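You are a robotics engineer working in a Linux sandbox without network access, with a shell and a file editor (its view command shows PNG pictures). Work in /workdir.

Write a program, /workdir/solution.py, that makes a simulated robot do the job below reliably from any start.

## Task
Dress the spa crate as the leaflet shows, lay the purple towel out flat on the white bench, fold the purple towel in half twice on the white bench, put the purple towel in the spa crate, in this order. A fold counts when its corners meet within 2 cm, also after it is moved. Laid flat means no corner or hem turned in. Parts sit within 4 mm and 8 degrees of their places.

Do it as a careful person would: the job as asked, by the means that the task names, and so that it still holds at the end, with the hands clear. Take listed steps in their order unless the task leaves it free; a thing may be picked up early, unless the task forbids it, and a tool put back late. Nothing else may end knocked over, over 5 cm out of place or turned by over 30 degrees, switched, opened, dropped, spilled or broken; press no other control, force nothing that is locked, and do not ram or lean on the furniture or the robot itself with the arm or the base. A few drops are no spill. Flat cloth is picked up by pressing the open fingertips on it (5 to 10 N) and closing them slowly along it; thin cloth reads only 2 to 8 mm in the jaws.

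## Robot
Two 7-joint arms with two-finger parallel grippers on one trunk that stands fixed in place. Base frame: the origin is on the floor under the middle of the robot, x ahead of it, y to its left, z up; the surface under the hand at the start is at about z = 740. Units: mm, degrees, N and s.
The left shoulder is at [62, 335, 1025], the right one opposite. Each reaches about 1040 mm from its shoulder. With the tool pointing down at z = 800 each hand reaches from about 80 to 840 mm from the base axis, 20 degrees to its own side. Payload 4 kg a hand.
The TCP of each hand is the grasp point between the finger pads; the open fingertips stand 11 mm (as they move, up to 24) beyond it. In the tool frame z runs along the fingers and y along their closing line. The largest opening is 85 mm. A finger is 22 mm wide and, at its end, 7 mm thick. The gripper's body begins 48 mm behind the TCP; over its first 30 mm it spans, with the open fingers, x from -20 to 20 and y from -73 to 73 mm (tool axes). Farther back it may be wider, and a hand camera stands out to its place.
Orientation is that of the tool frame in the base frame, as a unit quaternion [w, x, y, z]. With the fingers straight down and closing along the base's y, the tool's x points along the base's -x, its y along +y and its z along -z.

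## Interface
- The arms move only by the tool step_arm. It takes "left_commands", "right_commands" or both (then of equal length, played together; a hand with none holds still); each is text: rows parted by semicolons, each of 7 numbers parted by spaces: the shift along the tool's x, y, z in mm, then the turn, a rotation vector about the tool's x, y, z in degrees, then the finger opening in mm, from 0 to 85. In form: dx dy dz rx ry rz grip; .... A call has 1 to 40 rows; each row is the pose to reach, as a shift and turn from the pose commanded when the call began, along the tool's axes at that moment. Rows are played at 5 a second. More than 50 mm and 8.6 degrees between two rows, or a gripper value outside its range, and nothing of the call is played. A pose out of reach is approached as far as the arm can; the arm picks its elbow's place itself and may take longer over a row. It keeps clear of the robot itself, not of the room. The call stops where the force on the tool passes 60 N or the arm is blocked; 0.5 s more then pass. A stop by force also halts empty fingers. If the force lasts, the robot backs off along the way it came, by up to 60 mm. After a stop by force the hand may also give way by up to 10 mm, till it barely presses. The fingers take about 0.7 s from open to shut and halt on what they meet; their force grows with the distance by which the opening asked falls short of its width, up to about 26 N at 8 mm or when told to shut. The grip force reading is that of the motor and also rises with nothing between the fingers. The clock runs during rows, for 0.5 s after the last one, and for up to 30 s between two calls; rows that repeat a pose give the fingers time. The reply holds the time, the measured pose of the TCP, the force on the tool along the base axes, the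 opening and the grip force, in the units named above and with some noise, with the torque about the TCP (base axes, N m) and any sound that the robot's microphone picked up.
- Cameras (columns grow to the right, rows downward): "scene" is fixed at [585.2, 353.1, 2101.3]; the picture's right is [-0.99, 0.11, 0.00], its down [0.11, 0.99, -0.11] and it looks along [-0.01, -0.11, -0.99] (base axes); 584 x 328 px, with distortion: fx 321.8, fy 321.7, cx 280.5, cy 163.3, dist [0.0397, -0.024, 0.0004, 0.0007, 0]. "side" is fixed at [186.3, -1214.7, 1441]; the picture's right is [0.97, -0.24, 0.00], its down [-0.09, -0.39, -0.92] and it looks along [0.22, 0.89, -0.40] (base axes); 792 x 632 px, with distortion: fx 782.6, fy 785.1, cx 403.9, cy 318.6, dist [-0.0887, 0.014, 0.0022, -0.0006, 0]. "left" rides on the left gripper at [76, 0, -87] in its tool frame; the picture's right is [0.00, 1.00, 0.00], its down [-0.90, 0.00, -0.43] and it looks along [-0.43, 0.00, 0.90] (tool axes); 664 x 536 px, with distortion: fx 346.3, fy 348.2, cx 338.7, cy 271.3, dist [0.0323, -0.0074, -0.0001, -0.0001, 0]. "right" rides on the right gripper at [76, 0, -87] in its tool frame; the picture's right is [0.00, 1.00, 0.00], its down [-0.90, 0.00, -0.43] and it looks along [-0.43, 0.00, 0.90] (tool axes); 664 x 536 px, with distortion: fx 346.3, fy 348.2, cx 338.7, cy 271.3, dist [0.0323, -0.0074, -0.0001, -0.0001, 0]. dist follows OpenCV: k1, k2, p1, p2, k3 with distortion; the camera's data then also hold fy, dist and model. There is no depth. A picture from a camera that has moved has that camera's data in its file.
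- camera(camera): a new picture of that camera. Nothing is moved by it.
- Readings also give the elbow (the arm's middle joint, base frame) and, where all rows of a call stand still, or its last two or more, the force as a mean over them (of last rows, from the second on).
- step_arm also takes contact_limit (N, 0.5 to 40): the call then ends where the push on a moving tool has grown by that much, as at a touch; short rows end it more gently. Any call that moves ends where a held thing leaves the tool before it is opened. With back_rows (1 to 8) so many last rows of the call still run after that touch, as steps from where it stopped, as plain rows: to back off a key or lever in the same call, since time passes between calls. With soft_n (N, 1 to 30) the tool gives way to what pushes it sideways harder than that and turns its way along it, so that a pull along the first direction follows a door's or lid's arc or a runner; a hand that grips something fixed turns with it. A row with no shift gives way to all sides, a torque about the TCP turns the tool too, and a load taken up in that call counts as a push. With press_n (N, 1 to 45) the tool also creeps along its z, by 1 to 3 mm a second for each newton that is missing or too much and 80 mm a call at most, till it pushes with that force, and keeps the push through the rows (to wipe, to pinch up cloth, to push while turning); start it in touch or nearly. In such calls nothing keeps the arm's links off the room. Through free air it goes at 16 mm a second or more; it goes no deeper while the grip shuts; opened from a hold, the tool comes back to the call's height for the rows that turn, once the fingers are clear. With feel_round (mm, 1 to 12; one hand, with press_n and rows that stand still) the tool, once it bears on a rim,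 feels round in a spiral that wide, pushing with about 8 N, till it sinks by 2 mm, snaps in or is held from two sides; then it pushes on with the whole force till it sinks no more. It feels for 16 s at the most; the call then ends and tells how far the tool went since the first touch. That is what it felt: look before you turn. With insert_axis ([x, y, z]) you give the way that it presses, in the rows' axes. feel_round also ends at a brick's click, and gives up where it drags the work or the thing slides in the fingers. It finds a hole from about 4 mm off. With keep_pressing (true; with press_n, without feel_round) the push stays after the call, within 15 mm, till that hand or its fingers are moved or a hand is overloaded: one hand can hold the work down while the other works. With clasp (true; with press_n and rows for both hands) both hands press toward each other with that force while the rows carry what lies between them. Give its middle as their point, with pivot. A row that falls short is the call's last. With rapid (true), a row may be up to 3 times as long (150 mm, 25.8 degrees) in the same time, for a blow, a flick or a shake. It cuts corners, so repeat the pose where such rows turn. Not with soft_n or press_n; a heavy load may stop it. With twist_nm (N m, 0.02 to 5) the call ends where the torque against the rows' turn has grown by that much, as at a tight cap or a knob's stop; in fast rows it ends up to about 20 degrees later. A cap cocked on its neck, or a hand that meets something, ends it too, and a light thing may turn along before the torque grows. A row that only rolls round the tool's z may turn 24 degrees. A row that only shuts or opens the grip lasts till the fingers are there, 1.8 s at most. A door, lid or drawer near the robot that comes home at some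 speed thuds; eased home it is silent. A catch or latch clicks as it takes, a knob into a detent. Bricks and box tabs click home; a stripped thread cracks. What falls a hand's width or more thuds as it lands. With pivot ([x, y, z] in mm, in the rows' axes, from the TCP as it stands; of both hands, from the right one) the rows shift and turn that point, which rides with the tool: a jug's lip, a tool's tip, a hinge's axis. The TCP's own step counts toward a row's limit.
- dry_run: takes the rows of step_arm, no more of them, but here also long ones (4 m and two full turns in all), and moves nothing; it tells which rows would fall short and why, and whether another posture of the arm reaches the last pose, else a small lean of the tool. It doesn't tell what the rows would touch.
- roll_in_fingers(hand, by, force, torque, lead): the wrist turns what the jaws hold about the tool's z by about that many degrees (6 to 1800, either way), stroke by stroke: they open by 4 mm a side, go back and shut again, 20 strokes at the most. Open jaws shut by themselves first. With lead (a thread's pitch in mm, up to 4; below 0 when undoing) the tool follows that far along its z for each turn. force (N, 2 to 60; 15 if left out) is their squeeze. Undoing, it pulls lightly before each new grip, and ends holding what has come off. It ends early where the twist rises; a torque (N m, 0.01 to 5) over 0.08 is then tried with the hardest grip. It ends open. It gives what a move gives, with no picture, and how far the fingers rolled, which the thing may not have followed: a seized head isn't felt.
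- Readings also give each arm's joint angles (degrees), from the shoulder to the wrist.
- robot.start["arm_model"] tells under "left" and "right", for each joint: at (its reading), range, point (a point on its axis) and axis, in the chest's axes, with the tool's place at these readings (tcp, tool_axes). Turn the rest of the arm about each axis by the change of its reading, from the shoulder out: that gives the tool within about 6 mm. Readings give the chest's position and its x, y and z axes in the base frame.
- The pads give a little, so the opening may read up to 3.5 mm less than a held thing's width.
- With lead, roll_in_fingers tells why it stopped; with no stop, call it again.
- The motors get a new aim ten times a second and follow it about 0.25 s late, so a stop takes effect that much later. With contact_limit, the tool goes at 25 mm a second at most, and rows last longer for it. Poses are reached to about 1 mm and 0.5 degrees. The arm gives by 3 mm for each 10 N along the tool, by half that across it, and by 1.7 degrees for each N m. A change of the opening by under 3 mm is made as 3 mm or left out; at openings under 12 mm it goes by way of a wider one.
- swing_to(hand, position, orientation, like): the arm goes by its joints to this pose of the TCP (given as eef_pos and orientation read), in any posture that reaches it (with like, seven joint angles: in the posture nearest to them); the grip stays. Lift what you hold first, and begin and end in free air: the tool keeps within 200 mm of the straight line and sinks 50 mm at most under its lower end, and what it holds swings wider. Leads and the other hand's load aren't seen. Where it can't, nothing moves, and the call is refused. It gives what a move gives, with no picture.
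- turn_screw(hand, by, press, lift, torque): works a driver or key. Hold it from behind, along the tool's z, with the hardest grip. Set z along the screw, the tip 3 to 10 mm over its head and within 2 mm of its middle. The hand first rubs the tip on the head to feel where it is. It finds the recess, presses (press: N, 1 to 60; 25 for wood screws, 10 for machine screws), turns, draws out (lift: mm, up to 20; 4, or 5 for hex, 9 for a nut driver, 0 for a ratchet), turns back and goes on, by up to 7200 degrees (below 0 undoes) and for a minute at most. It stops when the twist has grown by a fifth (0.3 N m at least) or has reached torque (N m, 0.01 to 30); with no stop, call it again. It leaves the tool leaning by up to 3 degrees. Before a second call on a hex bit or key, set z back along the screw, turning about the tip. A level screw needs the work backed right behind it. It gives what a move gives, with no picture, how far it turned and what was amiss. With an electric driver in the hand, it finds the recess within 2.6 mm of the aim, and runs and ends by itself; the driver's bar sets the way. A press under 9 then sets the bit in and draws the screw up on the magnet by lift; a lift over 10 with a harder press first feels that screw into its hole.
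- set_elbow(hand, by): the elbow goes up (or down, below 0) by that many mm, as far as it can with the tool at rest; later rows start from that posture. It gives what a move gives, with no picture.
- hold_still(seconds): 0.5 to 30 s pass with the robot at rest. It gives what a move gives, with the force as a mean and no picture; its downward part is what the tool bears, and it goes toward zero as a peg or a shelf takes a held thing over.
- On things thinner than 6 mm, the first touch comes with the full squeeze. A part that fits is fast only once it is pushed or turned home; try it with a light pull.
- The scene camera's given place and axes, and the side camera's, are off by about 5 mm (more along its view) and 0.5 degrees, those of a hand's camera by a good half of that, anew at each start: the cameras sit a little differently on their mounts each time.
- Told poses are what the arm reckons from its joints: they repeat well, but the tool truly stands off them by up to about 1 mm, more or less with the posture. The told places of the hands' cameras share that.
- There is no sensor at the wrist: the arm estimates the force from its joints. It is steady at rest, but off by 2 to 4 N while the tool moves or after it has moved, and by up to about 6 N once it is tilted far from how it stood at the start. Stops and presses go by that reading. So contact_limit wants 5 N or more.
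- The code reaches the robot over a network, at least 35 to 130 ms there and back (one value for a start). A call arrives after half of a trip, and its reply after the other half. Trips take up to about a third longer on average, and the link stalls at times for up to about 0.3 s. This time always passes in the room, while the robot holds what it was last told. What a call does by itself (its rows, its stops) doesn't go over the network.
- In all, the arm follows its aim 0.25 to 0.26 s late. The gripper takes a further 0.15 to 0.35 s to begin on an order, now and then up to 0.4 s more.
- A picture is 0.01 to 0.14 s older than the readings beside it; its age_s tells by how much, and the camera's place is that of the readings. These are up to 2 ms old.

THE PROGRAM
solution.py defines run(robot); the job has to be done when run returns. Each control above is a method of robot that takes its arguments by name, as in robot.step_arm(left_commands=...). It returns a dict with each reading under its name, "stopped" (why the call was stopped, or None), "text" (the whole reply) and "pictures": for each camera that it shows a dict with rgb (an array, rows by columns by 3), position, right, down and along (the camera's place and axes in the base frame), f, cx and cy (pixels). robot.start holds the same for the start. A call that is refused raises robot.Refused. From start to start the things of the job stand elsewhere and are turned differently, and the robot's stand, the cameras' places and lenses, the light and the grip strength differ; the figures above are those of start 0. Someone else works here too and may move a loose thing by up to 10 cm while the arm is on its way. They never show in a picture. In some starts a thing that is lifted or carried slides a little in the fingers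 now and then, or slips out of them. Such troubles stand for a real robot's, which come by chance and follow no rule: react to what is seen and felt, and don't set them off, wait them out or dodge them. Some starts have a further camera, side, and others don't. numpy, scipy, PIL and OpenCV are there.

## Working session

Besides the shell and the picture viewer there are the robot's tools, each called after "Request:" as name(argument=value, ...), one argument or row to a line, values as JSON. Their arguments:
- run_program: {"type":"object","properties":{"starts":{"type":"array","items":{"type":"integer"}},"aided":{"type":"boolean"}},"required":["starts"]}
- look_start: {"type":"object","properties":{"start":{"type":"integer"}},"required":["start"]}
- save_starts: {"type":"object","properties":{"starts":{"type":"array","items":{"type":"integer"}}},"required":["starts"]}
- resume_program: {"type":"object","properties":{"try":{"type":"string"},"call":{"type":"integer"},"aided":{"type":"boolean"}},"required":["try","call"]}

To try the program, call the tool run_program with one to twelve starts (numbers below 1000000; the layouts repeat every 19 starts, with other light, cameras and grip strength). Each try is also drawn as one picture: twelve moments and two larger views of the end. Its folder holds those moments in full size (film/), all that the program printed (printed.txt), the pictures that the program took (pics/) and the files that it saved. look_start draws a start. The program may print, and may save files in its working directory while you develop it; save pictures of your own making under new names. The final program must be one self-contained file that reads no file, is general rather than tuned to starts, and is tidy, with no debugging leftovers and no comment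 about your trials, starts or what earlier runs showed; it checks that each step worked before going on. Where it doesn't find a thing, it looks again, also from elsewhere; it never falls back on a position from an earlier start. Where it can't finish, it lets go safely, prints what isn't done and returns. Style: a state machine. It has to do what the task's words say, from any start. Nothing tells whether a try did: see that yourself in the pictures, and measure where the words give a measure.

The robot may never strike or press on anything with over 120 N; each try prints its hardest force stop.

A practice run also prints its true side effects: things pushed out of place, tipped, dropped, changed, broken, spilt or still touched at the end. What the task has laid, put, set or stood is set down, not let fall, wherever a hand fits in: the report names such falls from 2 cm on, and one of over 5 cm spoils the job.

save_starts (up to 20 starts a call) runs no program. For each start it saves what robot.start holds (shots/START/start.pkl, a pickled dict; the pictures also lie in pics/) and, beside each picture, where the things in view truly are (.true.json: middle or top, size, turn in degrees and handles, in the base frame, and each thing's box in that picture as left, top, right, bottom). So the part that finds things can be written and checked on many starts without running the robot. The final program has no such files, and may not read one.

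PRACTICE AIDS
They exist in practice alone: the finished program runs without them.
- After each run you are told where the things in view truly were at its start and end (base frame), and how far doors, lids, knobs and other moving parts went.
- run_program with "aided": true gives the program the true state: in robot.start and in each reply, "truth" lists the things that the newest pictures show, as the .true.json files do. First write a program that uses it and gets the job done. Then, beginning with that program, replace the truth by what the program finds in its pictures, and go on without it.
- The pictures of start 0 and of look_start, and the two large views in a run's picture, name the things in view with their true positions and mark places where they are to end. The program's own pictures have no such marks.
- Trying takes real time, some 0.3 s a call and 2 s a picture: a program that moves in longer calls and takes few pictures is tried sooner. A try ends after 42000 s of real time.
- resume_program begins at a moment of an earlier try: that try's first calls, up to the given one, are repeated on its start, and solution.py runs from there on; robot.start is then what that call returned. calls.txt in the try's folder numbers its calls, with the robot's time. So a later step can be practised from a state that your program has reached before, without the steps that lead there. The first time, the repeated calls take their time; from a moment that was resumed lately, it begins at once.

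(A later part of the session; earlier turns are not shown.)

Request:
run_program(
  starts=[420,421,422,423,425,427,428,430,431,432,435,436],
  aided=true,
)

```text
start 420: the program ran to its end; ended at 1238 s after 587 calls; force stops 0; side effects: none; picture: runs/035_start420/film.png
truly, at the start (base frame, mm): spa crate middle [526.0, 110.0, 758.0], turned -108.0 degrees; citrus lotion bottle middle [685.0, -315.0, 795.0], turned 58.0 degrees; bath salts jar middle [511.0, -144.0, 782.0], turned -65.0 degrees; guest soap middle [517.0, -242.0, 782.0], turned -43.0 degrees; red votive candle middle [696.0, -249.0, 765.0], turned -167.0 degrees; yellow clip bow middle [385.0, -219.0, 757.0], turned 78.0 degrees; purple towel middle [615.0, 377.0, 761.0], its own corners [[516.0, 322.0, 746.0], [622.0, 302.0, 744.0], [748.0, 299.0, 747.0], [550.0, 383.0, 792.0]], 28% lying open; white bench top [588.0, 190.0, 740.0], turned -90.0 degrees; spa crate top [517.0, 81.0, 745.0], turned -108.0 degrees; spa goods board middle [522.0, -184.0, 753.0], turned -89.0 degrees; spa crate leaflet middle [852.0, 277.0, 873.0], turned -89.0 degrees
truly, at the end (base frame, mm): spa crate middle [526.0, 110.0, 758.0], turned -108.0 degrees; citrus lotion bottle middle [685.0, -315.0, 795.0], turned 58.0 degrees; bath salts jar middle [511.0, -144.0, 782.0], turned -65.0 degrees; guest soap middle [517.0, -242.0, 782.0], turned -43.0 degrees; red votive candle middle [696.0, -249.0, 765.0], turned -167.0 degrees; yellow clip bow middle [385.0, -219.0, 757.0], turned 78.0 degrees; purple towel middle [520.0, 93.0, 760.0], its own corners [[557.0, 8.0, 748.0], [575.0, 1.0, 754.0], [583.0, 5.0, 760.0], [583.0, 5.0, 767.0]], 25% lying open; white bench top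 [588.0, 190.0, 740.0], turned -90.0 degrees; spa crate top [517.0, 81.0, 745.0], turned -108.0 degrees; spa goods board middle [522.0, -184.0, 753.0], turned -89.0 degrees; tulle frill middle [339.0, -638.0, 971.0]; fern gift bag back handle middle [317.0, -650.0, 1009.0], turned -90.0 degrees; fern gift bag front handle middle [271.0, -655.0, 1003.0], turned -88.0 degrees; bottle cap middle [294.0, -616.0, 914.0], turned -83.0 degrees; tulle frill middle [337.0, -670.0, 975.0]; fern gift bow middle [253.0, -659.0, 986.0], turned -88.0 degrees

start 421: the program ran to its end; ended at 1609 s after 775 calls; force stops 0; side effects: none; picture: runs/035_start421/film.png
truly, at the start (base frame, mm): spa crate middle [651.0, 79.0, 758.0], turned 90.0 degrees; citrus lotion bottle middle [755.0, -160.0, 795.0], turned 143.0 degrees; bath salts jar middle [494.0, -299.0, 763.0], turned 7.0 degrees; guest soap middle [390.0, 45.0, 774.0], turned -88.0 degrees; red votive candle middle [712.0, -283.0, 765.0], turned 96.0 degrees; yellow clip bow middle [446.0, -121.0, 761.0], turned -153.0 degrees; purple towel middle [633.0, 405.0, 759.0], its own corners [[519.0, 386.0, 745.0], [604.0, 336.0, 744.0], [734.0, 266.0, 743.0], [549.0, 428.0, 800.0]], 29% lying open; white bench top [588.0, 190.0, 740.0], turned -90.0 degrees; spa crate top [651.0, 109.0, 745.0], turned 90.0 degrees; spa goods board middle [492.0, -172.0, 753.0], turned -80.0 degrees; spa crate leaflet middle [902.0, 210.0, 873.0], turned -90.0 degrees
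truly, at the end (base frame, mm): spa crate middle [651.0, 78.0, 758.0], turned 90.0 degrees; citrus lotion bottle middle [755.0, -160.0, 795.0], turned 143.0 degrees; bath salts jar middle [494.0, -299.0, 763.0], turned 7.0 degrees; guest soap middle [390.0, 45.0, 774.0], turned -88.0 degrees; red votive candle middle [712.0, -283.0, 765.0], turned 96.0 degrees; yellow clip bow middle [446.0, -121.0, 761.0], turned -153.0 degrees; purple towel middle [649.0, 94.0, 757.0], its own corners [[554.0, 158.0, 754.0], [553.0, 164.0, 748.0], [560.0, 170.0, 765.0], [551.0, 159.0, 759.0]], 27% lying open; white bench top [588.0, 190.0, 740.0], turned -90.0 degrees; spa crate top [651.0, 109.0, 745.0], turned 90.0 degrees; tulle frill middle [339.0, -638.0, 971.0]; fern gift bag back handle middle [317.0, -650.0, 1009.0], turned -90.0 degrees; fern gift bag front handle middle [271.0, -655.0, 1003.0], turned -88.0 degrees; spa crate leaflet middle [902.0, 210.0, 873.0], turned -90.0 degrees; bottle cap middle [294.0, -616.0, 914.0], turned -83.0 degrees; tulle frill middle [337.0, -670.0, 975.0]; fern gift bow middle [253.0, -659.0, 986.0], turned -88.0 degrees

start 422: the program ran to its end; ended at 1624 s after 709 calls; force stops 0; side effects: none; picture: runs/035_start422/film.png
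truly, at the start (base frame, mm): spa crate middle [501.0, 67.0, 758.0], turned -89.0 degrees; citrus lotion bottle middle [596.0, -131.0, 803.0], turned 123.0 degrees; bath salts jar middle [412.0, -246.0, 774.0], turned 99.0 degrees; guest soap middle [803.0, -233.0, 774.0], turned -106.0 degrees; red votive candle middle [790.0, -160.0, 760.0], turned 89.0 degrees; yellow clip bow middle [766.0, -312.0, 753.0], turned 151.0 degrees; purple towel middle [608.0, 366.0, 762.0], its own corners [[510.0, 312.0, 746.0], [622.0, 290.0, 743.0], [737.0, 286.0, 746.0], [544.0, 382.0, 783.0]], 27% lying open; white bench top [588.0, 190.0, 740.0], turned -90.0 degrees; spa crate top [501.0, 37.0, 745.0], turned -89.0 degrees; tulle frill middle [339.0, -638.0, 971.0]; lilac gift bag back handle middle [545.0, -727.0, 1002.0], turned -91.0 degrees; tulle frill middle [337.0, -670.0, 975.0]; fern gift bag back handle middle [317.0, -650.0, 1009.0], turned -90.0 degrees; lilac gift bag front handle middle [510.0, -736.0, 997.0], turned -89.0 degrees; peony gift bag back handle middle [472.0, -755.0, 1022.0], turned -92.0 degrees; lilac gift bow middle [492.0, -754.0, 1000.0], turned -89.0 degrees
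truly, at the end (base frame, mm): spa crate middle [501.0, 67.0, 758.0], turned -89.0 degrees; citrus lotion bottle middle [595.0, -133.0, 803.0], turned 123.0 degrees; bath salts jar middle [412.0, -246.0, 774.0], turned 99.0 degrees; guest soap middle [803.0, -233.0, 774.0], turned -106.0 degrees; red votive candle middle [790.0, -160.0, 760.0], turned 89.0 degrees; yellow clip bow middle [766.0, -312.0, 753.0], turned 151.0 degrees; purple towel middle [505.0, 53.0, 758.0], its own corners [[590.0, -9.0, 759.0], [592.0, -19.0, 754.0], [593.0, -20.0, 778.0], [601.0, -6.0, 756.0]], 27% lying open; white bench top [588.0, 190.0, 740.0], turned -90.0 degrees; spa crate top [501.0, 37.0, 745.0], turned -89.0 degrees; spa goods board middle [638.0, -187.0, 753.0], turned -91.0 degrees; tulle frill middle [339.0, -638.0, 971.0]; fern gift bag back handle middle [317.0, -650.0, 1009.0], turned -90.0 degrees; fern gift bag front handle middle [271.0, -655.0, 1003.0], turned -88.0 degrees; bottle cap middle [294.0, -616.0, 914.0], turned -83.0 degrees; tulle frill middle [337.0, -670.0, 975.0]; fern gift bow middle [253.0, -659.0, 986.0], turned -88.0 degrees

start 423: the program ran to its end; ended at 1243 s after 561 calls; force stops 0; side effects: none; picture: runs/035_start423/film.png
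truly, at the start (base frame, mm): spa crate middle [538.0, 99.0, 758.0], turned -170.0 degrees; citrus lotion bottle middle [817.0, -119.0, 795.0], turned -86.0 degrees; bath salts jar middle [506.0, -303.0, 774.0], turned -117.0 degrees; guest soap middle [748.0, -212.0, 753.0], turned 119.0 degrees; red votive candle middle [599.0, -242.0, 773.0], turned 50.0 degrees; yellow clip bow middle [410.0, -170.0, 753.0], turned -28.0 degrees; purple towel middle [524.0, 422.0, 761.0], its own corners [[434.0, 363.0, 745.0], [543.0, 347.0, 746.0], [653.0, 344.0, 746.0], [454.0, 388.0, 809.0]], 27% lying open; white bench top [588.0, 190.0, 740.0], turned -90.0 degrees; spa crate top [508.0, 93.0, 745.0], turned -170.0 degrees; tulle frill middle [339.0, -638.0, 971.0]; tulle frill middle [337.0, -670.0, 975.0]; lilac gift bag back handle middle [545.0, -727.0, 1002.0], turned -91.0 degrees; lilac gift bag front handle middle [510.0, -736.0, 997.0], turned -89.0 degrees; fern gift bag back handle middle [317.0, -650.0, 1009.0], turned -90.0 degrees; peony gift bag back handle middle [472.0, -755.0, 1022.0], turned -92.0 degrees; lilac gift bow middle [492.0, -754.0, 1000.0], turned -89.0 degrees
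truly, at the end (base frame, mm): spa crate middle [538.0, 99.0, 758.0], turned -170.0 degrees; citrus lotion bottle middle [817.0, -119.0, 795.0], turned -86.0 degrees; bath salts jar middle [506.0, -303.0, 774.0], turned -117.0 degrees; guest soap middle [748.0, -212.0, 753.0], turned 119.0 degrees; red votive candle middle [599.0, -242.0, 773.0], turned 50.0 degrees; yellow clip bow middle [410.0, -170.0, 753.0], turned -28.0 degrees; purple towel middle [522.0, 86.0, 759.0], its own corners [[465.0, -5.0, 765.0], [479.0, -17.0, 756.0], [467.0, -14.0, 752.0], [459.0, -7.0, 748.0]], 26% lying open; white bench top [588.0, 190.0, 740.0], turned -90.0 degrees; spa crate top [508.0, 93.0, 745.0], turned -170.0 degrees; spa goods board middle [574.0, -174.0, 753.0], turned -90.0 degrees; tulle frill middle [339.0, -638.0, 971.0]; fern gift bag back handle middle [317.0, -650.0, 1009.0], turned -90.0 degrees; fern gift bag front handle middle [271.0, -655.0, 1003.0], turned -88.0 degrees; tulle frill middle [337.0, -670.0, 975.0]; fern gift bow middle [253.0, -659.0, 986.0], turned -88.0 degrees; lilac gift bag back handle middle [545.0, -727.0, 1002.0], turned -91.0 degrees

start 425: the program ran to its end; ended at 1091 s after 513 calls; force stops 0; side effects: none; picture: runs/035_start425/film.png
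truly, at the start (base frame, mm): spa crate middle [532.0, 115.0, 758.0], turned 174.0 degrees; citrus lotion bottle middle [837.0, -261.0, 795.0], turned 25.0 degrees; bath salts jar middle [485.0, -171.0, 782.0], turned 45.0 degrees; guest soap middle [596.0, -172.0, 782.0], turned 60.0 degrees; red votive candle middle [521.0, -319.0, 760.0], turned 6.0 degrees; yellow clip bow middle [399.0, -246.0, 757.0], turned -130.0 degrees; purple towel middle [641.0, 438.0, 761.0], its own corners [[529.0, 401.0, 746.0], [618.0, 362.0, 745.0], [731.0, 318.0, 744.0], [563.0, 440.0, 800.0]], 27% lying open; white bench top [588.0, 190.0, 740.0], turned -90.0 degrees; spa crate top [501.0, 119.0, 745.0], turned 174.0 degrees; spa goods board middle [541.0, -202.0, 753.0], turned -84.0 degrees
truly, at the end (base frame, mm): spa crate middle [532.0, 115.0, 758.0], turned 174.0 degrees; citrus lotion bottle middle [837.0, -261.0, 795.0], turned 25.0 degrees; bath salts jar middle [485.0, -171.0, 782.0], turned 45.0 degrees; guest soap middle [596.0, -172.0, 782.0], turned 60.0 degrees; red votive candle middle [521.0, -319.0, 760.0], turned 6.0 degrees; yellow clip bow middle [399.0, -246.0, 757.0], turned -130.0 degrees; purple towel middle [519.0, 118.0, 758.0], its own corners [[433.0, 39.0, 748.0], [431.0, 37.0, 754.0], [432.0, 39.0, 760.0], [435.0, 35.0, 765.0]], 26% lying open; white bench top [588.0, 190.0, 740.0], turned -90.0 degrees; spa crate top [501.0, 119.0, 745.0], turned 174.0 degrees; tulle frill middle [339.0, -638.0, 971.0]; spa goods board middle [541.0, -202.0, 753.0], turned -84.0 degrees; fern gift bag back handle middle [317.0, -650.0, 1009.0], turned -90.0 degrees; fern gift bag front handle middle [271.0, -655.0, 1003.0], turned -88.0 degrees; bottle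 cap middle [294.0, -616.0, 914.0], turned -83.0 degrees; tulle frill middle [338.0, -669.0, 975.0]; fern gift bow middle [253.0, -659.0, 986.0], turned -88.0 degrees

start 427: the program ran to its end; ended at 1636 s after 725 calls; force stops 0; side effects: none; picture: runs/035_start427/film.png
truly, at the start (base frame, mm): spa crate middle [583.0, 104.0, 758.0], turned -162.0 degrees; citrus lotion bottle middle [582.0, -335.0, 795.0], turned 45.0 degrees; bath salts jar middle [307.0, -133.0, 774.0], turned 136.0 degrees; guest soap middle [487.0, -143.0, 782.0], turned 59.0 degrees; red votive candle middle [796.0, -135.0, 765.0], turned 148.0 degrees; yellow clip bow middle [658.0, -160.0, 761.0], turned -77.0 degrees; purple towel middle [612.0, 439.0, 762.0], its own corners [[518.0, 379.0, 745.0], [625.0, 362.0, 745.0], [746.0, 364.0, 743.0], [544.0, 397.0, 800.0]], 26% lying open; white bench top [588.0, 190.0, 740.0], turned -90.0 degrees; spa crate top [554.0, 95.0, 745.0], turned -162.0 degrees; spa goods board middle [588.0, -163.0, 753.0], turned -91.0 degrees
truly, at the end (base frame, mm): spa crate middle [583.0, 104.0, 758.0], turned -162.0 degrees; citrus lotion bottle middle [582.0, -335.0, 795.0], turned 45.0 degrees; bath salts jar middle [307.0, -133.0, 774.0], turned 136.0 degrees; guest soap middle [487.0, -143.0, 782.0], turned 59.0 degrees; red votive candle middle [796.0, -135.0, 765.0], turned 148.0 degrees; yellow clip bow middle [658.0, -160.0, 761.0], turned -77.0 degrees; purple towel middle [556.0, 97.0, 757.0], its own corners [[512.0, -12.0, 748.0], [519.0, -18.0, 752.0], [526.0, -14.0, 761.0], [517.0, -7.0, 767.0]], 26% lying open; white bench top [588.0, 190.0, 740.0], turned -90.0 degrees; spa crate top [554.0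, 95.0, 745.0], turned -162.0 degrees; spa goods board middle [588.0, -163.0, 753.0], turned -91.0 degrees; tulle frill middle [339.0, -638.0, 971.0]; fern gift bag back handle middle [317.0, -650.0, 1009.0], turned -90.0 degrees; fern gift bag front handle middle [271.0, -655.0, 1003.0], turned -88.0 degrees; bottle cap middle [294.0, -616.0, 914.0], turned -83.0 degrees; tulle frill middle [337.0, -670.0, 975.0]; fern gift bow middle [253.0, -659.0, 986.0], turned -88.0 degrees

start 428: the program ran to its end; ended at 1564 s after 646 calls; force stops 0; side effects: none; picture: runs/035_start428/film.png
truly, at the start (base frame, mm): spa crate middle [634.0, 65.0, 758.0], turned 102.0 degrees; citrus lotion bottle middle [414.0, -167.0, 795.0], turned 102.0 degrees; bath salts jar middle [584.0, -155.0, 782.0], turned -16.0 degrees; guest soap middle [489.0, -275.0, 774.0], turned 145.0 degrees; red votive candle middle [805.0, -183.0, 765.0], turned 175.0 degrees; yellow clip bow middle [671.0, -267.0, 758.0], turned 91.0 degrees; purple towel middle [620.0, 432.0, 762.0], its own corners [[528.0, 359.0, 746.0], [640.0, 361.0, 745.0], [761.0, 371.0, 746.0], [538.0, 406.0, 779.0]], 28% lying open; white bench top [588.0, 190.0, 740.0], turned -90.0 degrees; spa crate top [627.0, 95.0, 745.0], turned 102.0 degrees; spa goods board middle [583.0, -180.0, 753.0], turned -90.0 degrees
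truly, at the end (base frame, mm): spa crate middle [634.0, 65.0, 758.0], turned 102.0 degrees; citrus lotion bottle middle [414.0, -167.0, 795.0], turned 102.0 degrees; bath salts jar middle [584.0, -155.0, 782.0], turned -16.0 degrees; guest soap middle [489.0, -275.0, 774.0], turned 145.0 degrees; red votive candle middle [805.0, -183.0, 765.0], turned 175.0 degrees; yellow clip bow middle [671.0, -267.0, 758.0], turned 91.0 degrees; purple towel middle [346.0, 496.0, 747.0], its own corners [[456.0, 641.0, 743.0], [312.0, 589.0, 762.0], [452.0, 326.0, 744.0], [298.0, 262.0, 743.0]], 53% lying open; white bench top [588.0, 190.0, 740.0], turned -90.0 degrees; spa crate top [627.0, 95.0, 745.0], turned 102.0 degrees

start 430: the program ran to its end; ended at 1274 s after 518 calls; force stops 0; side effects: none; picture: runs/035_start430/film.png
truly, at the start (base frame, mm): spa crate middle [474.0, 116.0, 758.0], turned 59.0 degrees; citrus lotion bottle middle [769.0, -174.0, 795.0], turned 90.0 degrees; bath salts jar middle [677.0, -153.0, 763.0], turned 117.0 degrees; guest soap middle [593.0, -124.0, 782.0], turned 52.0 degrees; red votive candle middle [479.0, -295.0, 769.0], turned -53.0 degrees; yellow clip bow middle [382.0, -235.0, 758.0], turned 96.0 degrees; purple towel middle [629.0, 426.0, 762.0], its own corners [[527.0, 391.0, 743.0], [626.0, 349.0, 743.0], [750.0, 329.0, 748.0], [553.0, 424.0, 796.0]], 27% lying open; white bench top [588.0, 190.0, 740.0], turned -90.0 degrees; spa crate top [490.0, 142.0, 745.0], turned 59.0 degrees; tulle frill middle [339.0, -638.0, 971.0]; lilac gift bag back handle middle [545.0, -727.0, 1002.0], turned -91.0 degrees; lilac gift bag front handle middle [510.0, -736.0, 997.0], turned -89.0 degrees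; peony gift bag back handle middle [472.0, -755.0, 1022.0], turned -92.0 degrees; fern gift bag back handle middle [317.0, -650.0, 1009.0], turned -90.0 degrees; tulle frill middle [337.0, -670.0, 975.0]; lilac gift bow middle [492.0, -754.0, 1000.0], turned -89.0 degrees
truly, at the end (base frame, mm): spa crate middle [474.0, 116.0, 758.0], turned 59.0 degrees; citrus lotion bottle middle [769.0, -174.0, 795.0], turned 90.0 degrees; bath salts jar middle [677.0, -153.0, 763.0], turned 117.0 degrees; guest soap middle [593.0, -124.0, 782.0], turned 52.0 degrees; red votive candle middle [479.0, -295.0, 769.0], turned -53.0 degrees; yellow clip bow middle [382.0, -235.0, 758.0], turned 96.0 degrees; purple towel middle [476.0, 136.0, 757.0], its own corners [[437.0, 243.0, 766.0], [423.0, 246.0, 760.0], [418.0, 241.0, 754.0], [430.0, 243.0, 748.0]], 27% lying open; white bench top [588.0, 190.0, 740.0], turned -90.0 degrees; spa crate top [490.0, 142.0, 745.0], turned 59.0 degrees; tulle frill middle [339.0, -638.0, 971.0]; fern gift bag back handle middle [317.0, -650.0, 1009.0], turned -90.0 degrees; fern gift bag front handle middle [271.0, -655.0, 1003.0], turned -88.0 degrees; bottle cap middle [294.0, -616.0, 914.0], turned -83.0 degrees; tulle frill middle [337.0, -670.0, 975.0]; fern gift bow middle [253.0, -659.0, 986.0], turned -88.0 degrees; lilac gift bag back handle middle [545.0, -727.0, 1002.0], turned -91.0 degrees

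start 431: the program ran to its end; ended at 1131 s after 505 calls; force stops 0; side effects: none; picture: runs/035_start431/film.png
truly, at the start (base frame, mm): spa crate middle [438.0, 106.0, 758.0], turned 150.0 degrees; citrus lotion bottle middle [676.0, -143.0, 803.0], turned -93.0 degrees; bath salts jar middle [780.0, -297.0, 774.0], turned -167.0 degrees; guest soap middle [429.0, -221.0, 774.0], turned -79.0 degrees; red votive candle middle [583.0, -347.0, 765.0], turned -174.0 degrees; yellow clip bow middle [789.0, -156.0, 753.0], turned -46.0 degrees; purple towel middle [623.0, 454.0, 762.0], its own corners [[538.0, 374.0, 746.0], [651.0, 383.0, 744.0], [772.0, 407.0, 747.0], [551.0, 434.0, 776.0]], 28% lying open; white bench top [588.0, 190.0, 740.0], turned -90.0 degrees; spa crate top [412.0, 122.0, 745.0], turned 150.0 degrees; spa goods board middle [628.0, -170.0, 753.0], turned -93.0 degrees
truly, at the end (base frame, mm): spa crate middle [438.0, 106.0, 758.0], turned 150.0 degrees; citrus lotion bottle middle [676.0, -143.0, 803.0], turned -93.0 degrees; bath salts jar middle [780.0, -297.0, 774.0], turned -167.0 degrees; guest soap middle [429.0, -221.0, 774.0], turned -79.0 degrees; red votive candle middle [583.0, -347.0, 765.0], turned -174.0 degrees; yellow clip bow middle [789.0, -156.0, 753.0], turned -46.0 degrees; purple towel middle [419.0, 102.0, 758.0], its own corners [[316.0, 67.0, 748.0], [304.0, 72.0, 755.0], [324.0, 82.0, 748.0], [327.0, 61.0, 748.0]], 27% lying open; white bench top [588.0, 190.0, 740.0], turned -90.0 degrees; spa crate top [412.0, 122.0, 745.0], turned 150.0 degrees; tulle frill middle [339.0, -638.0, 971.0]; fern gift bag back handle middle [317.0, -650.0, 1009.0], turned -90.0 degrees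; fern gift bag front handle middle [271.0, -655.0, 1003.0], turned -88.0 degrees; tulle frill middle [337.0, -670.0, 975.0]; fern gift bow middle [253.0, -659.0, 986.0], turned -88.0 degrees; shower gel bottle middle [294.0, -616.0, 837.0], turned -83.0 degrees; fern gift bag middle [285.0, -649.0, 861.0]

start 432: the program ran to its end; ended at 1602 s after 688 calls; force stops 0; side effects: none; picture: runs/035_start432/film.png
truly, at the start (base frame, mm): spa crate middle [576.0, 108.0, 758.0], turned -113.0 degrees; citrus lotion bottle middle [344.0, -47.0, 795.0], turned 90.0 degrees; bath salts jar middle [626.0, -197.0, 782.0], turned -70.0 degrees; guest soap middle [528.0, -132.0, 782.0], turned 77.0 degrees; red votive candle middle [829.0, -180.0, 765.0], turned -45.0 degrees; yellow clip bow middle [418.0, -224.0, 753.0], turned 14.0 degrees; purple towel middle [558.0, 421.0, 761.0], its own corners [[448.0, 383.0, 745.0], [545.0, 341.0, 745.0], [692.0, 325.0, 743.0], [469.0, 436.0, 799.0]], 27% lying open; white bench top [588.0, 190.0, 740.0], turned -90.0 degrees; spa crate top [564.0, 80.0, 745.0], turned -113.0 degrees; spa goods board middle [583.0, -180.0, 753.0], turned -90.0 degrees
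truly, at the end (base frame, mm): spa crate middle [576.0, 108.0, 758.0], turned -113.0 degrees; citrus lotion bottle middle [344.0, -47.0, 795.0], turned 90.0 degrees; bath salts jar middle [626.0, -197.0, 782.0], turned -70.0 degrees; guest soap middle [528.0, -132.0, 782.0], turned 77.0 degrees; red votive candle middle [829.0, -180.0, 765.0], turned -45.0 degrees; yellow clip bow middle [418.0, -224.0, 753.0], turned 14.0 degrees; purple towel middle [581.0, 88.0, 757.0], its own corners [[643.0, -15.0, 759.0], [628.0, -8.0, 765.0], [631.0, -23.0, 748.0], [641.0, -19.0, 752.0]], 26% lying open; white bench top [588.0, 190.0, 740.0], turned -90.0 degrees; spa crate top [564.0, 80.0, 745.0], turned -113.0 degrees; spa goods board middle [583.0, -180.0, 753.0], turned -90.0 degrees; tulle frill middle [339.0, -638.0, 971.0]; fern gift bag back handle middle [317.0, -650.0, 1009.0], turned -90.0 degrees; spa crate leaflet middle [880.0, 130.0, 873.0], turned -95.0 degrees; fern gift bag front handle middle [271.0, -655.0, 1003.0], turned -88.0 degrees; bottle cap middle [294.0, -616.0, 914.0], turned -83.0 degrees; tulle frill middle [337.0, -670.0, 975.0]

start 435: the program ran to its end; ended at 1315 s after 614 calls; force stops 0; side effects: none; picture: runs/035_start435/film.png
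truly, at the start (base frame, mm): spa crate middle [592.0, 72.0, 758.0], turned 89.0 degrees; citrus lotion bottle middle [807.0, -184.0, 795.0], turned 47.0 degrees; bath salts jar middle [726.0, -138.0, 774.0], turned -45.0 degrees; guest soap middle [579.0, -128.0, 782.0], turned 123.0 degrees; red votive candle middle [705.0, -337.0, 765.0], turned 149.0 degrees; yellow clip bow middle [377.0, -81.0, 758.0], turned 6.0 degrees; purple towel middle [591.0, 449.0, 761.0], its own corners [[491.0, 391.0, 745.0], [599.0, 368.0, 745.0], [707.0, 364.0, 747.0], [517.0, 434.0, 781.0]], 28% lying open; white bench top [588.0, 190.0, 740.0], turned -90.0 degrees; spa crate top [593.0, 102.0, 745.0], turned 89.0 degrees; tulle frill middle [339.0, -638.0, 971.0]; tulle frill middle [337.0, -670.0, 975.0]; peony gift bag back handle middle [472.0, -755.0, 1022.0], turned -92.0 degrees; fern gift bag back handle middle [317.0, -650.0, 1009.0], turned -90.0 degrees; lilac gift bag back handle middle [545.0, -727.0, 1002.0], turned -91.0 degrees; lilac gift bag front handle middle [510.0, -736.0, 997.0], turned -89.0 degrees; lilac gift bow middle [492.0, -754.0, 1000.0], turned -89.0 degrees
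truly, at the end (base frame, mm): spa crate middle [592.0, 72.0, 758.0], turned 89.0 degrees; citrus lotion bottle middle [807.0, -184.0, 795.0], turned 47.0 degrees; bath salts jar middle [726.0, -138.0, 774.0], turned -45.0 degrees; guest soap middle [579.0, -128.0, 782.0], turned 123.0 degrees; red votive candle middle [705.0, -337.0, 765.0], turned 149.0 degrees; yellow clip bow middle [377.0, -81.0, 758.0], turned 6.0 degrees; purple towel middle [586.0, 90.0, 757.0], its own corners [[502.0, 166.0, 765.0], [490.0, 163.0, 760.0], [492.0, 158.0, 754.0], [493.0, 166.0, 748.0]], 26% lying open; white bench top [588.0, 190.0, 740.0], turned -90.0 degrees; spa crate top [593.0, 102.0, 745.0], turned 89.0 degrees; tulle frill middle [339.0, -638.0, 971.0]; fern gift bag back handle middle [317.0, -650.0, 1009.0], turned -90.0 degrees; fern gift bag front handle middle [271.0, -655.0, 1003.0], turned -88.0 degrees; bottle cap middle [294.0, -616.0, 914.0], turned -83.0 degrees; tulle frill middle [337.0, -670.0, 975.0]; fern gift bow middle [253.0, -659.0, 986.0], turned -88.0 degrees; lilac gift bag back handle middle [545.0, -727.0, 1002.0], turned -91.0 degrees

start 436: the program ran to its end; ended at 1375 s after 567 calls; force stops 0; side effects: none; picture: runs/035_start436/film.png
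truly, at the start (base frame, mm): spa crate middle [646.0, 136.0, 758.0], turned 0.0 degrees; citrus lotion bottle middle [642.0, -56.0, 760.0], turned 116.0 degrees; bath salts jar middle [809.0, -111.0, 774.0], turned 173.0 degrees; guest soap middle [548.0, -180.0, 782.0], turned 20.0 degrees; red votive candle middle [705.0, -73.0, 765.0], turned -69.0 degrees; yellow clip bow middle [350.0, -134.0, 758.0], turned -124.0 degrees; purple towel middle [592.0, 451.0, 761.0], its own corners [[486.0, 412.0, 745.0], [587.0, 375.0, 744.0], [684.0, 346.0, 746.0], [519.0, 468.0, 790.0]], 26% lying open; white bench top [588.0, 190.0, 740.0], turned -90.0 degrees; spa crate top [676.0, 136.0, 745.0], turned 0.0 degrees; tulle frill middle [339.0, -638.0, 971.0]; tulle frill middle [337.0, -670.0, 975.0]; lilac gift bag back handle middle [545.0, -727.0, 1002.0], turned -91.0 degrees; lilac gift bag front handle middle [510.0, -736.0, 997.0], turned -89.0 degrees; fern gift bag back handle middle [317.0, -650.0, 1009.0], turned -90.0 degrees; peony gift bag back handle middle [472.0, -755.0, 1022.0], turned -92.0 degrees; lilac gift bow middle [492.0, -754.0, 1000.0], turned -89.0 degrees
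truly, at the end (base frame, mm): spa crate middle [646.0, 136.0, 758.0], turned 0.0 degrees; citrus lotion bottle middle [642.0, -56.0, 760.0], turned 116.0 degrees; bath salts jar middle [809.0, -111.0, 774.0], turned 173.0 degrees; guest soap middle [548.0, -180.0, 782.0], turned 20.0 degrees; red votive candle middle [705.0, -73.0, 765.0], turned -69.0 degrees; yellow clip bow middle [350.0, -134.0, 758.0], turned -124.0 degrees; purple towel middle [447.0, 542.0, 747.0], its own corners [[514.0, 746.0, 743.0], [487.0, 737.0, 748.0], [506.0, 348.0, 750.0], [510.0, 328.0, 743.0]], 52% lying open; white bench top [588.0, 190.0, 740.0], turned -90.0 degrees; spa crate top [676.0, 136.0, 745.0], turned 0.0 degrees; tulle frill middle [339.0, -638.0, 971.0]; fern gift bag back handle middle [317.0, -650.0, 1009.0], turned -90.0 degrees; fern gift bag front handle middle [271.0, -655.0, 1003.0], turned -88.0 degrees; tulle frill middle [337.0, -670.0, 975.0]; fern gift bow middle [253.0, -659.0, 986.0], turned -88.0 degrees; lilac gift bag back handle middle [545.0, -727.0, 1002.0], turned -91.0 degrees; clear cap middle [300.0, -691.0, 934.0], turned -85.0 degrees
```

```bash
cd /workdir; cp -r runs/035_start* keep/; for d in runs/035_start*; do echo "== ${d#runs/}"; grep -E "STATE|VPUSH|^END|Error" $d/log.txt | grep -v vheld | sed -E 's/ +/ /g; s/ STATE //; s/ T .*//' | cut -c1-90; done
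```

```text
== 035_start420
bench max 26 0,0,5 6,0,11 -8,-3,17 -18,-11,23
bench-v max 17 0,0,3 9,-2,7 -3,-1,17 -8,-4,22
laid max 31 -6,-24,3 -15,-21,9 -25,-28,17 -35,-34,22
 VPUSH no room -8
nook max 9 -3,-12,3 -3,-10,18 0,-6,41 -9,-9,41
pulled max 31 -8,-30,3 -14,-31,9 -26,-33,17 -38,-38,21
bench max 8 0,0,4 -4,-1,9 -0,-4,17 -5,-6,22
laid max 17 -47,-26,4 -42,-26,9 -33,-31,10 -32,-33,16
nook max 15 -16,-2,3 -9,-4,6 -3,-9,8 -2,-10,15
pulled max 17 -50,-34,3 -44,-36,7 -35,-40,10 -36,-43,17
crate-v max 26 -64,-41,3 -45,-39,9 -39,-46,15 -39,-46,22
END t=1238 real=3899
== 035_start421
bench max 18 0,0,3 -3,-4,9 5,-17,15 -7,-8,28
bench-v max 15 0,0,3 -0,-1,9 6,-13,12 -1,0,18
laid max 22 -29,-30,3 -29,-31,9 -20,-44,14 -35,-28,14
nook max 22 -8,-11,3 -4,-12,7 -4,-29,11 -5,-7,24
pulled max 22 -28,-36,3 -26,-38,9 -21,-55,14 -34,-37,14
 VPUSH no room -0
bench max 16 0,0,3 2,-1,13 0,-5,17 -14,-3,24
bench-v max 13 0,0,3 3,-2,11 3,-3,17 -9,0,24
laid max 22 -36,-47,3 -28,-30,5 -30,-29,13 -40,-25,35
crate-v max 18 -44,-53,3 -32,-41,3 -33,-39,10 -41,-35,29
nook max 16 -17,-26,8 -4,-29,2 -4,-25,7 -4,-16,26
pulled max 21 -22,-44,3 -13,-44,9 -17,-41,14 -32,-36,20
bench max 15 0,0,5 3,-9,9 11,-10,14 3,-4,23
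laid max 13 -27,-34,3 -30,-39,9 -24,-37,13 -34,-29,21
nook max 15 -6,-15,3 -6,-19,8 -4,-18,13 -5,-4,32
pulled max 14 -28,-42,3 -29,-48,9 -26,-47,14 -35,-36,20
 VPUSH no room -0
END t=1609 real=4584
== 035_start422
bench max 9 0,0,3 3,-4,8 4,0,14 -5,-2,20
laid max 10 -39,-31,5 -32,-36,7 -33,-32,14 -32,-38,25
nook max 9 -9,-8,3 -4,-16,3 -4,-10,7 -4,-8,26
pulled max 14 -30,-40,3 -23,-47,8 -25,-41,14 -35,-40,20
bench max 9 0,0,3 3,-8,9 3,-5,14 1,-1,18
laid max 23 -41,-33,4 -24,-48,4 -25,-45,9 -25,-41,15
nook max 22 -18,-2,3 -5,-20,3 -3,-16,8 -7,-10,11
pulled max 22 -53,-33,4 -37,-49,4 -38,-45,10 -41,-40,14
crate-v max 21 -61,-40,3 -45,-55,3 -43,-51,8 -46,-44,11
bench max 13 0,0,5 -3,-8,9 1,-7,15 -10,-1,21
laid max 17 -35,-34,11 -35,-45,17 -24,-48,13 -34,-35,35
 VPUSH no room 1
nook max 20 -5,-13,3 -8,-22,10 -3,-27,5 -3,-7,28
pulled max 16 -37,-40,9 -38,-50,14 -27,-53,11 -36,-39,33
END t=1624 real=4754
== 035_start423
bench max 16 0,0,3 -0,-3,11 7,-12,13 -9,-9,32
bench-v max 14 0,0,3 2,-2,10 10,-7,13 -3,-2,26
laid max 25 -12,-28,3 -36,-22,9 -21,-33,11 -31,-35,20
nook max 15 -3,-15,2 -9,-2,12 -3,-15,8 -4,-10,25
pulled max 17 -24,-33,3 -38,-27,9 -27,-40,14 -37,-38,20
crate-v max 18 -29,-40,3 -40,-32,9 -28,-44,12 -40,-42,21
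bench max 22 0,0,3 2,-7,9 1,-13,15 -19,-5,23
bench-v max 23 0,0,3 5,-7,7 7,-12,13 -13,-1,25
laid max 21 -36,-27,3 -28,-33,5 -23,-44,9 -35,-33,24
 VPUSH no room 1
nook max 21 -8,-10,3 -4,-16,3 -3,-30,5 -3,-13,29
pulled max 22 -35,-33,3 -27,-39,7 -22,-51,11 -36,-39,20
END t=1243 real=3873
== 035_start425
bench max 27 0,0,3 3,4,8 17,-20,13 9,-8,18
bench-v max 36 0,0,2 19,28,3 34,12,12 26,24,23
bench max 20 0,0,3 1,3,8 13,-13,21 -4,-11,30
bench-v max 25 0,0,2 12,16,6 25,1,19 11,8,32
bench max 9 0,0,3 7,-6,8 5,-5,14 3,-3,20
laid max 8 -35,-36,3 -33,-32,9 -34,-34,15 -28,-38,18
nook max 4 -8,-7,3 -5,-4,8 -6,-5,14 -4,-8,18
pulled max 5 -39,-37,3 -37,-36,9 -39,-36,15 -35,-40,20
END t=1090 real=3360
== 035_start427
bench max 15 0,0,4 7,-1,10 9,-12,20 2,-7,24
laid max 172 -197,-37,12 -29,-30,3 -26,-45,9 -33,-39,20
bench max 29 0,0,4 -4,-1,9 8,-17,28 -21,-9,34
bench-v max 28 0,0,4 -1,1,10 9,-17,27 -16,-5,34
bench max 14 0,0,3 -1,-4,9 1,-11,16 -9,-12,22
laid max 26 -41,-33,5 -34,-37,4 -26,-48,11 -28,-56,28
nook max 12 -11,-2,3 -4,-6,3 -4,-12,10 -10,-3,27
pulled max 14 -38,-26,3 -30,-30,7 -32,-38,16 -41,-32,22
 VPUSH no room 0
END t=1636 real=4956
== 035_start428
bench max 38 0,0,8 -1,5,15 -30,-18,22 -11,-3,44
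bench max 13 0,0,3 -0,-7,11 1,-7,17 -6,4,22
END t=1564 real=5094
== 035_start430
bench max 9 0,0,3 3,-3,8 4,-2,14 -5,-3,21
laid max 24 -44,-40,3 -21,-43,8 -21,-35,19 -32,-32,37
 VPUSH no room -1
nook max 16 -10,-15,3 -4,-24,3 -3,-15,7 -4,-8,28
pulled max 19 -23,-40,3 -13,-48,9 -15,-41,15 -29,-36,21
END t=1274 real=4183
== 035_start431
bench max 11 0,0,3 4,-7,7 8,-3,16 -3,-1,23
bench max 11 0,0,3 2,-8,9 3,-1,14 -3,1,22
laid max 19 -43,-35,5 -34,-43,3 -33,-35,8 -32,-25,18
crate-v max 32 -58,-50,4 -53,-66,3 -51,-58,3 -38,-38,6
nook max 28 -22,-23,5 -19,-40,3 -18,-31,3 -4,-16,3
pulled max 25 -47,-44,3 -31,-57,3 -30,-45,3 -28,-32,10
END t=1131 real=3547
== 035_start432
bench max 11 0,0,3 3,-8,8 9,-6,12 0,-10,22
bench max 19 0,0,3 2,1,9 2,-9,17 -15,-8,20
bench-v max 16 0,0,3 5,-2,8 9,-6,17 -6,-2,20
laid max 22 -46,-18,5 -35,-20,3 -26,-28,7 -37,-32,26
nook max 15 -11,-5,3 -6,-13,2 -4,-18,8 -1,-15,38
pulled max 17 -24,-28,3 -16,-35,7 -16,-40,14 -32,-41,20
 VPUSH no room -5
END t=1602 real=4585
== 035_start435
bench max 15 0,0,3 -3,-10,10 3,-0,25 -12,-1,25
bench-v max 14 0,0,3 -1,-10,9 5,3,15 -8,2,19
laid max 24 -22,-43,3 -24,-40,20 -19,-26,29 -36,-24,38
nook max 30 -3,-43,3 -8,-31,5 -3,-19,4 -3,-13,28
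pulled max 28 -9,-50,9 -19,-51,14 -18,-38,19 -34,-37,25
 VPUSH no room -7
bench max 23 0,0,3 3,-2,8 -11,1,19 -16,-15,25
bench-v max 17 0,0,3 8,-2,7 -9,-1,21 -5,-7,25
bench max 11 0,0,3 5,-9,10 7,-2,15 -1,-10,21
laid max 12 -28,-33,3 -31,-40,9 -23,-33,14 -35,-33,20
nook max 12 -6,-13,3 -8,-20,10 -3,-15,9 -4,-9,30
pulled max 13 -25,-36,3 -24,-44,9 -22,-39,15 -34,-36,20
 VPUSH no room -0
END t=1315 real=3991
== 035_start436
bench max 34 0,0,7 -5,7,12 7,-7,19 -26,0,24
bench-v max 32 0,0,6 -4,5,11 10,-6,21 -20,4,21
END t=1375 real=4429
```

```bash
cd /workdir && ls && ls keep | head -50 && wc -l src/*.py exp.py && cat build.sh
```

```text
__pycache__
build.sh
exp.py
keep
lib0.py
old
pics
runs
shots
solution.py
src
start0
tools
work
033_start310
033_start311
033_start312
033_start313
033_start314
033_start315
033_start316
033_start317
033_start318
033_start319
033_start320
033_start321
034_start400
034_start401
034_start402
034_start403
034_start404
034_start405
034_start407
034_start408
034_start409
034_start411
034_start415
034_start416
035_start420
035_start421
035_start422
035_start423
035_start425
035_start427
035_start428
035_start430
035_start431
035_start432
035_start435
035_start436
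   176 src/a_base.py
   193 src/b_view.py
    93 src/c_crate.py
   226 src/d_parts.py
   274 src/e_plan.py
   349 src/e_towel.py
   161 src/f_rig.py
   375 src/g_dress.py
   490 src/h_fold.py
   164 src/x_dbg.py
     4 src/x_ids.py
    10 src/y_run.py
    71 exp.py
  2586 total
#!/bin/bash
# build.sh file... : solution.py = library + given files
cat src/[a-w]_*.py "$@" > solution.py && python3 -m pyflakes solution.py 2>/dev/null; python3 -c "import ast;ast.parse(open('solution.py').read())"
```

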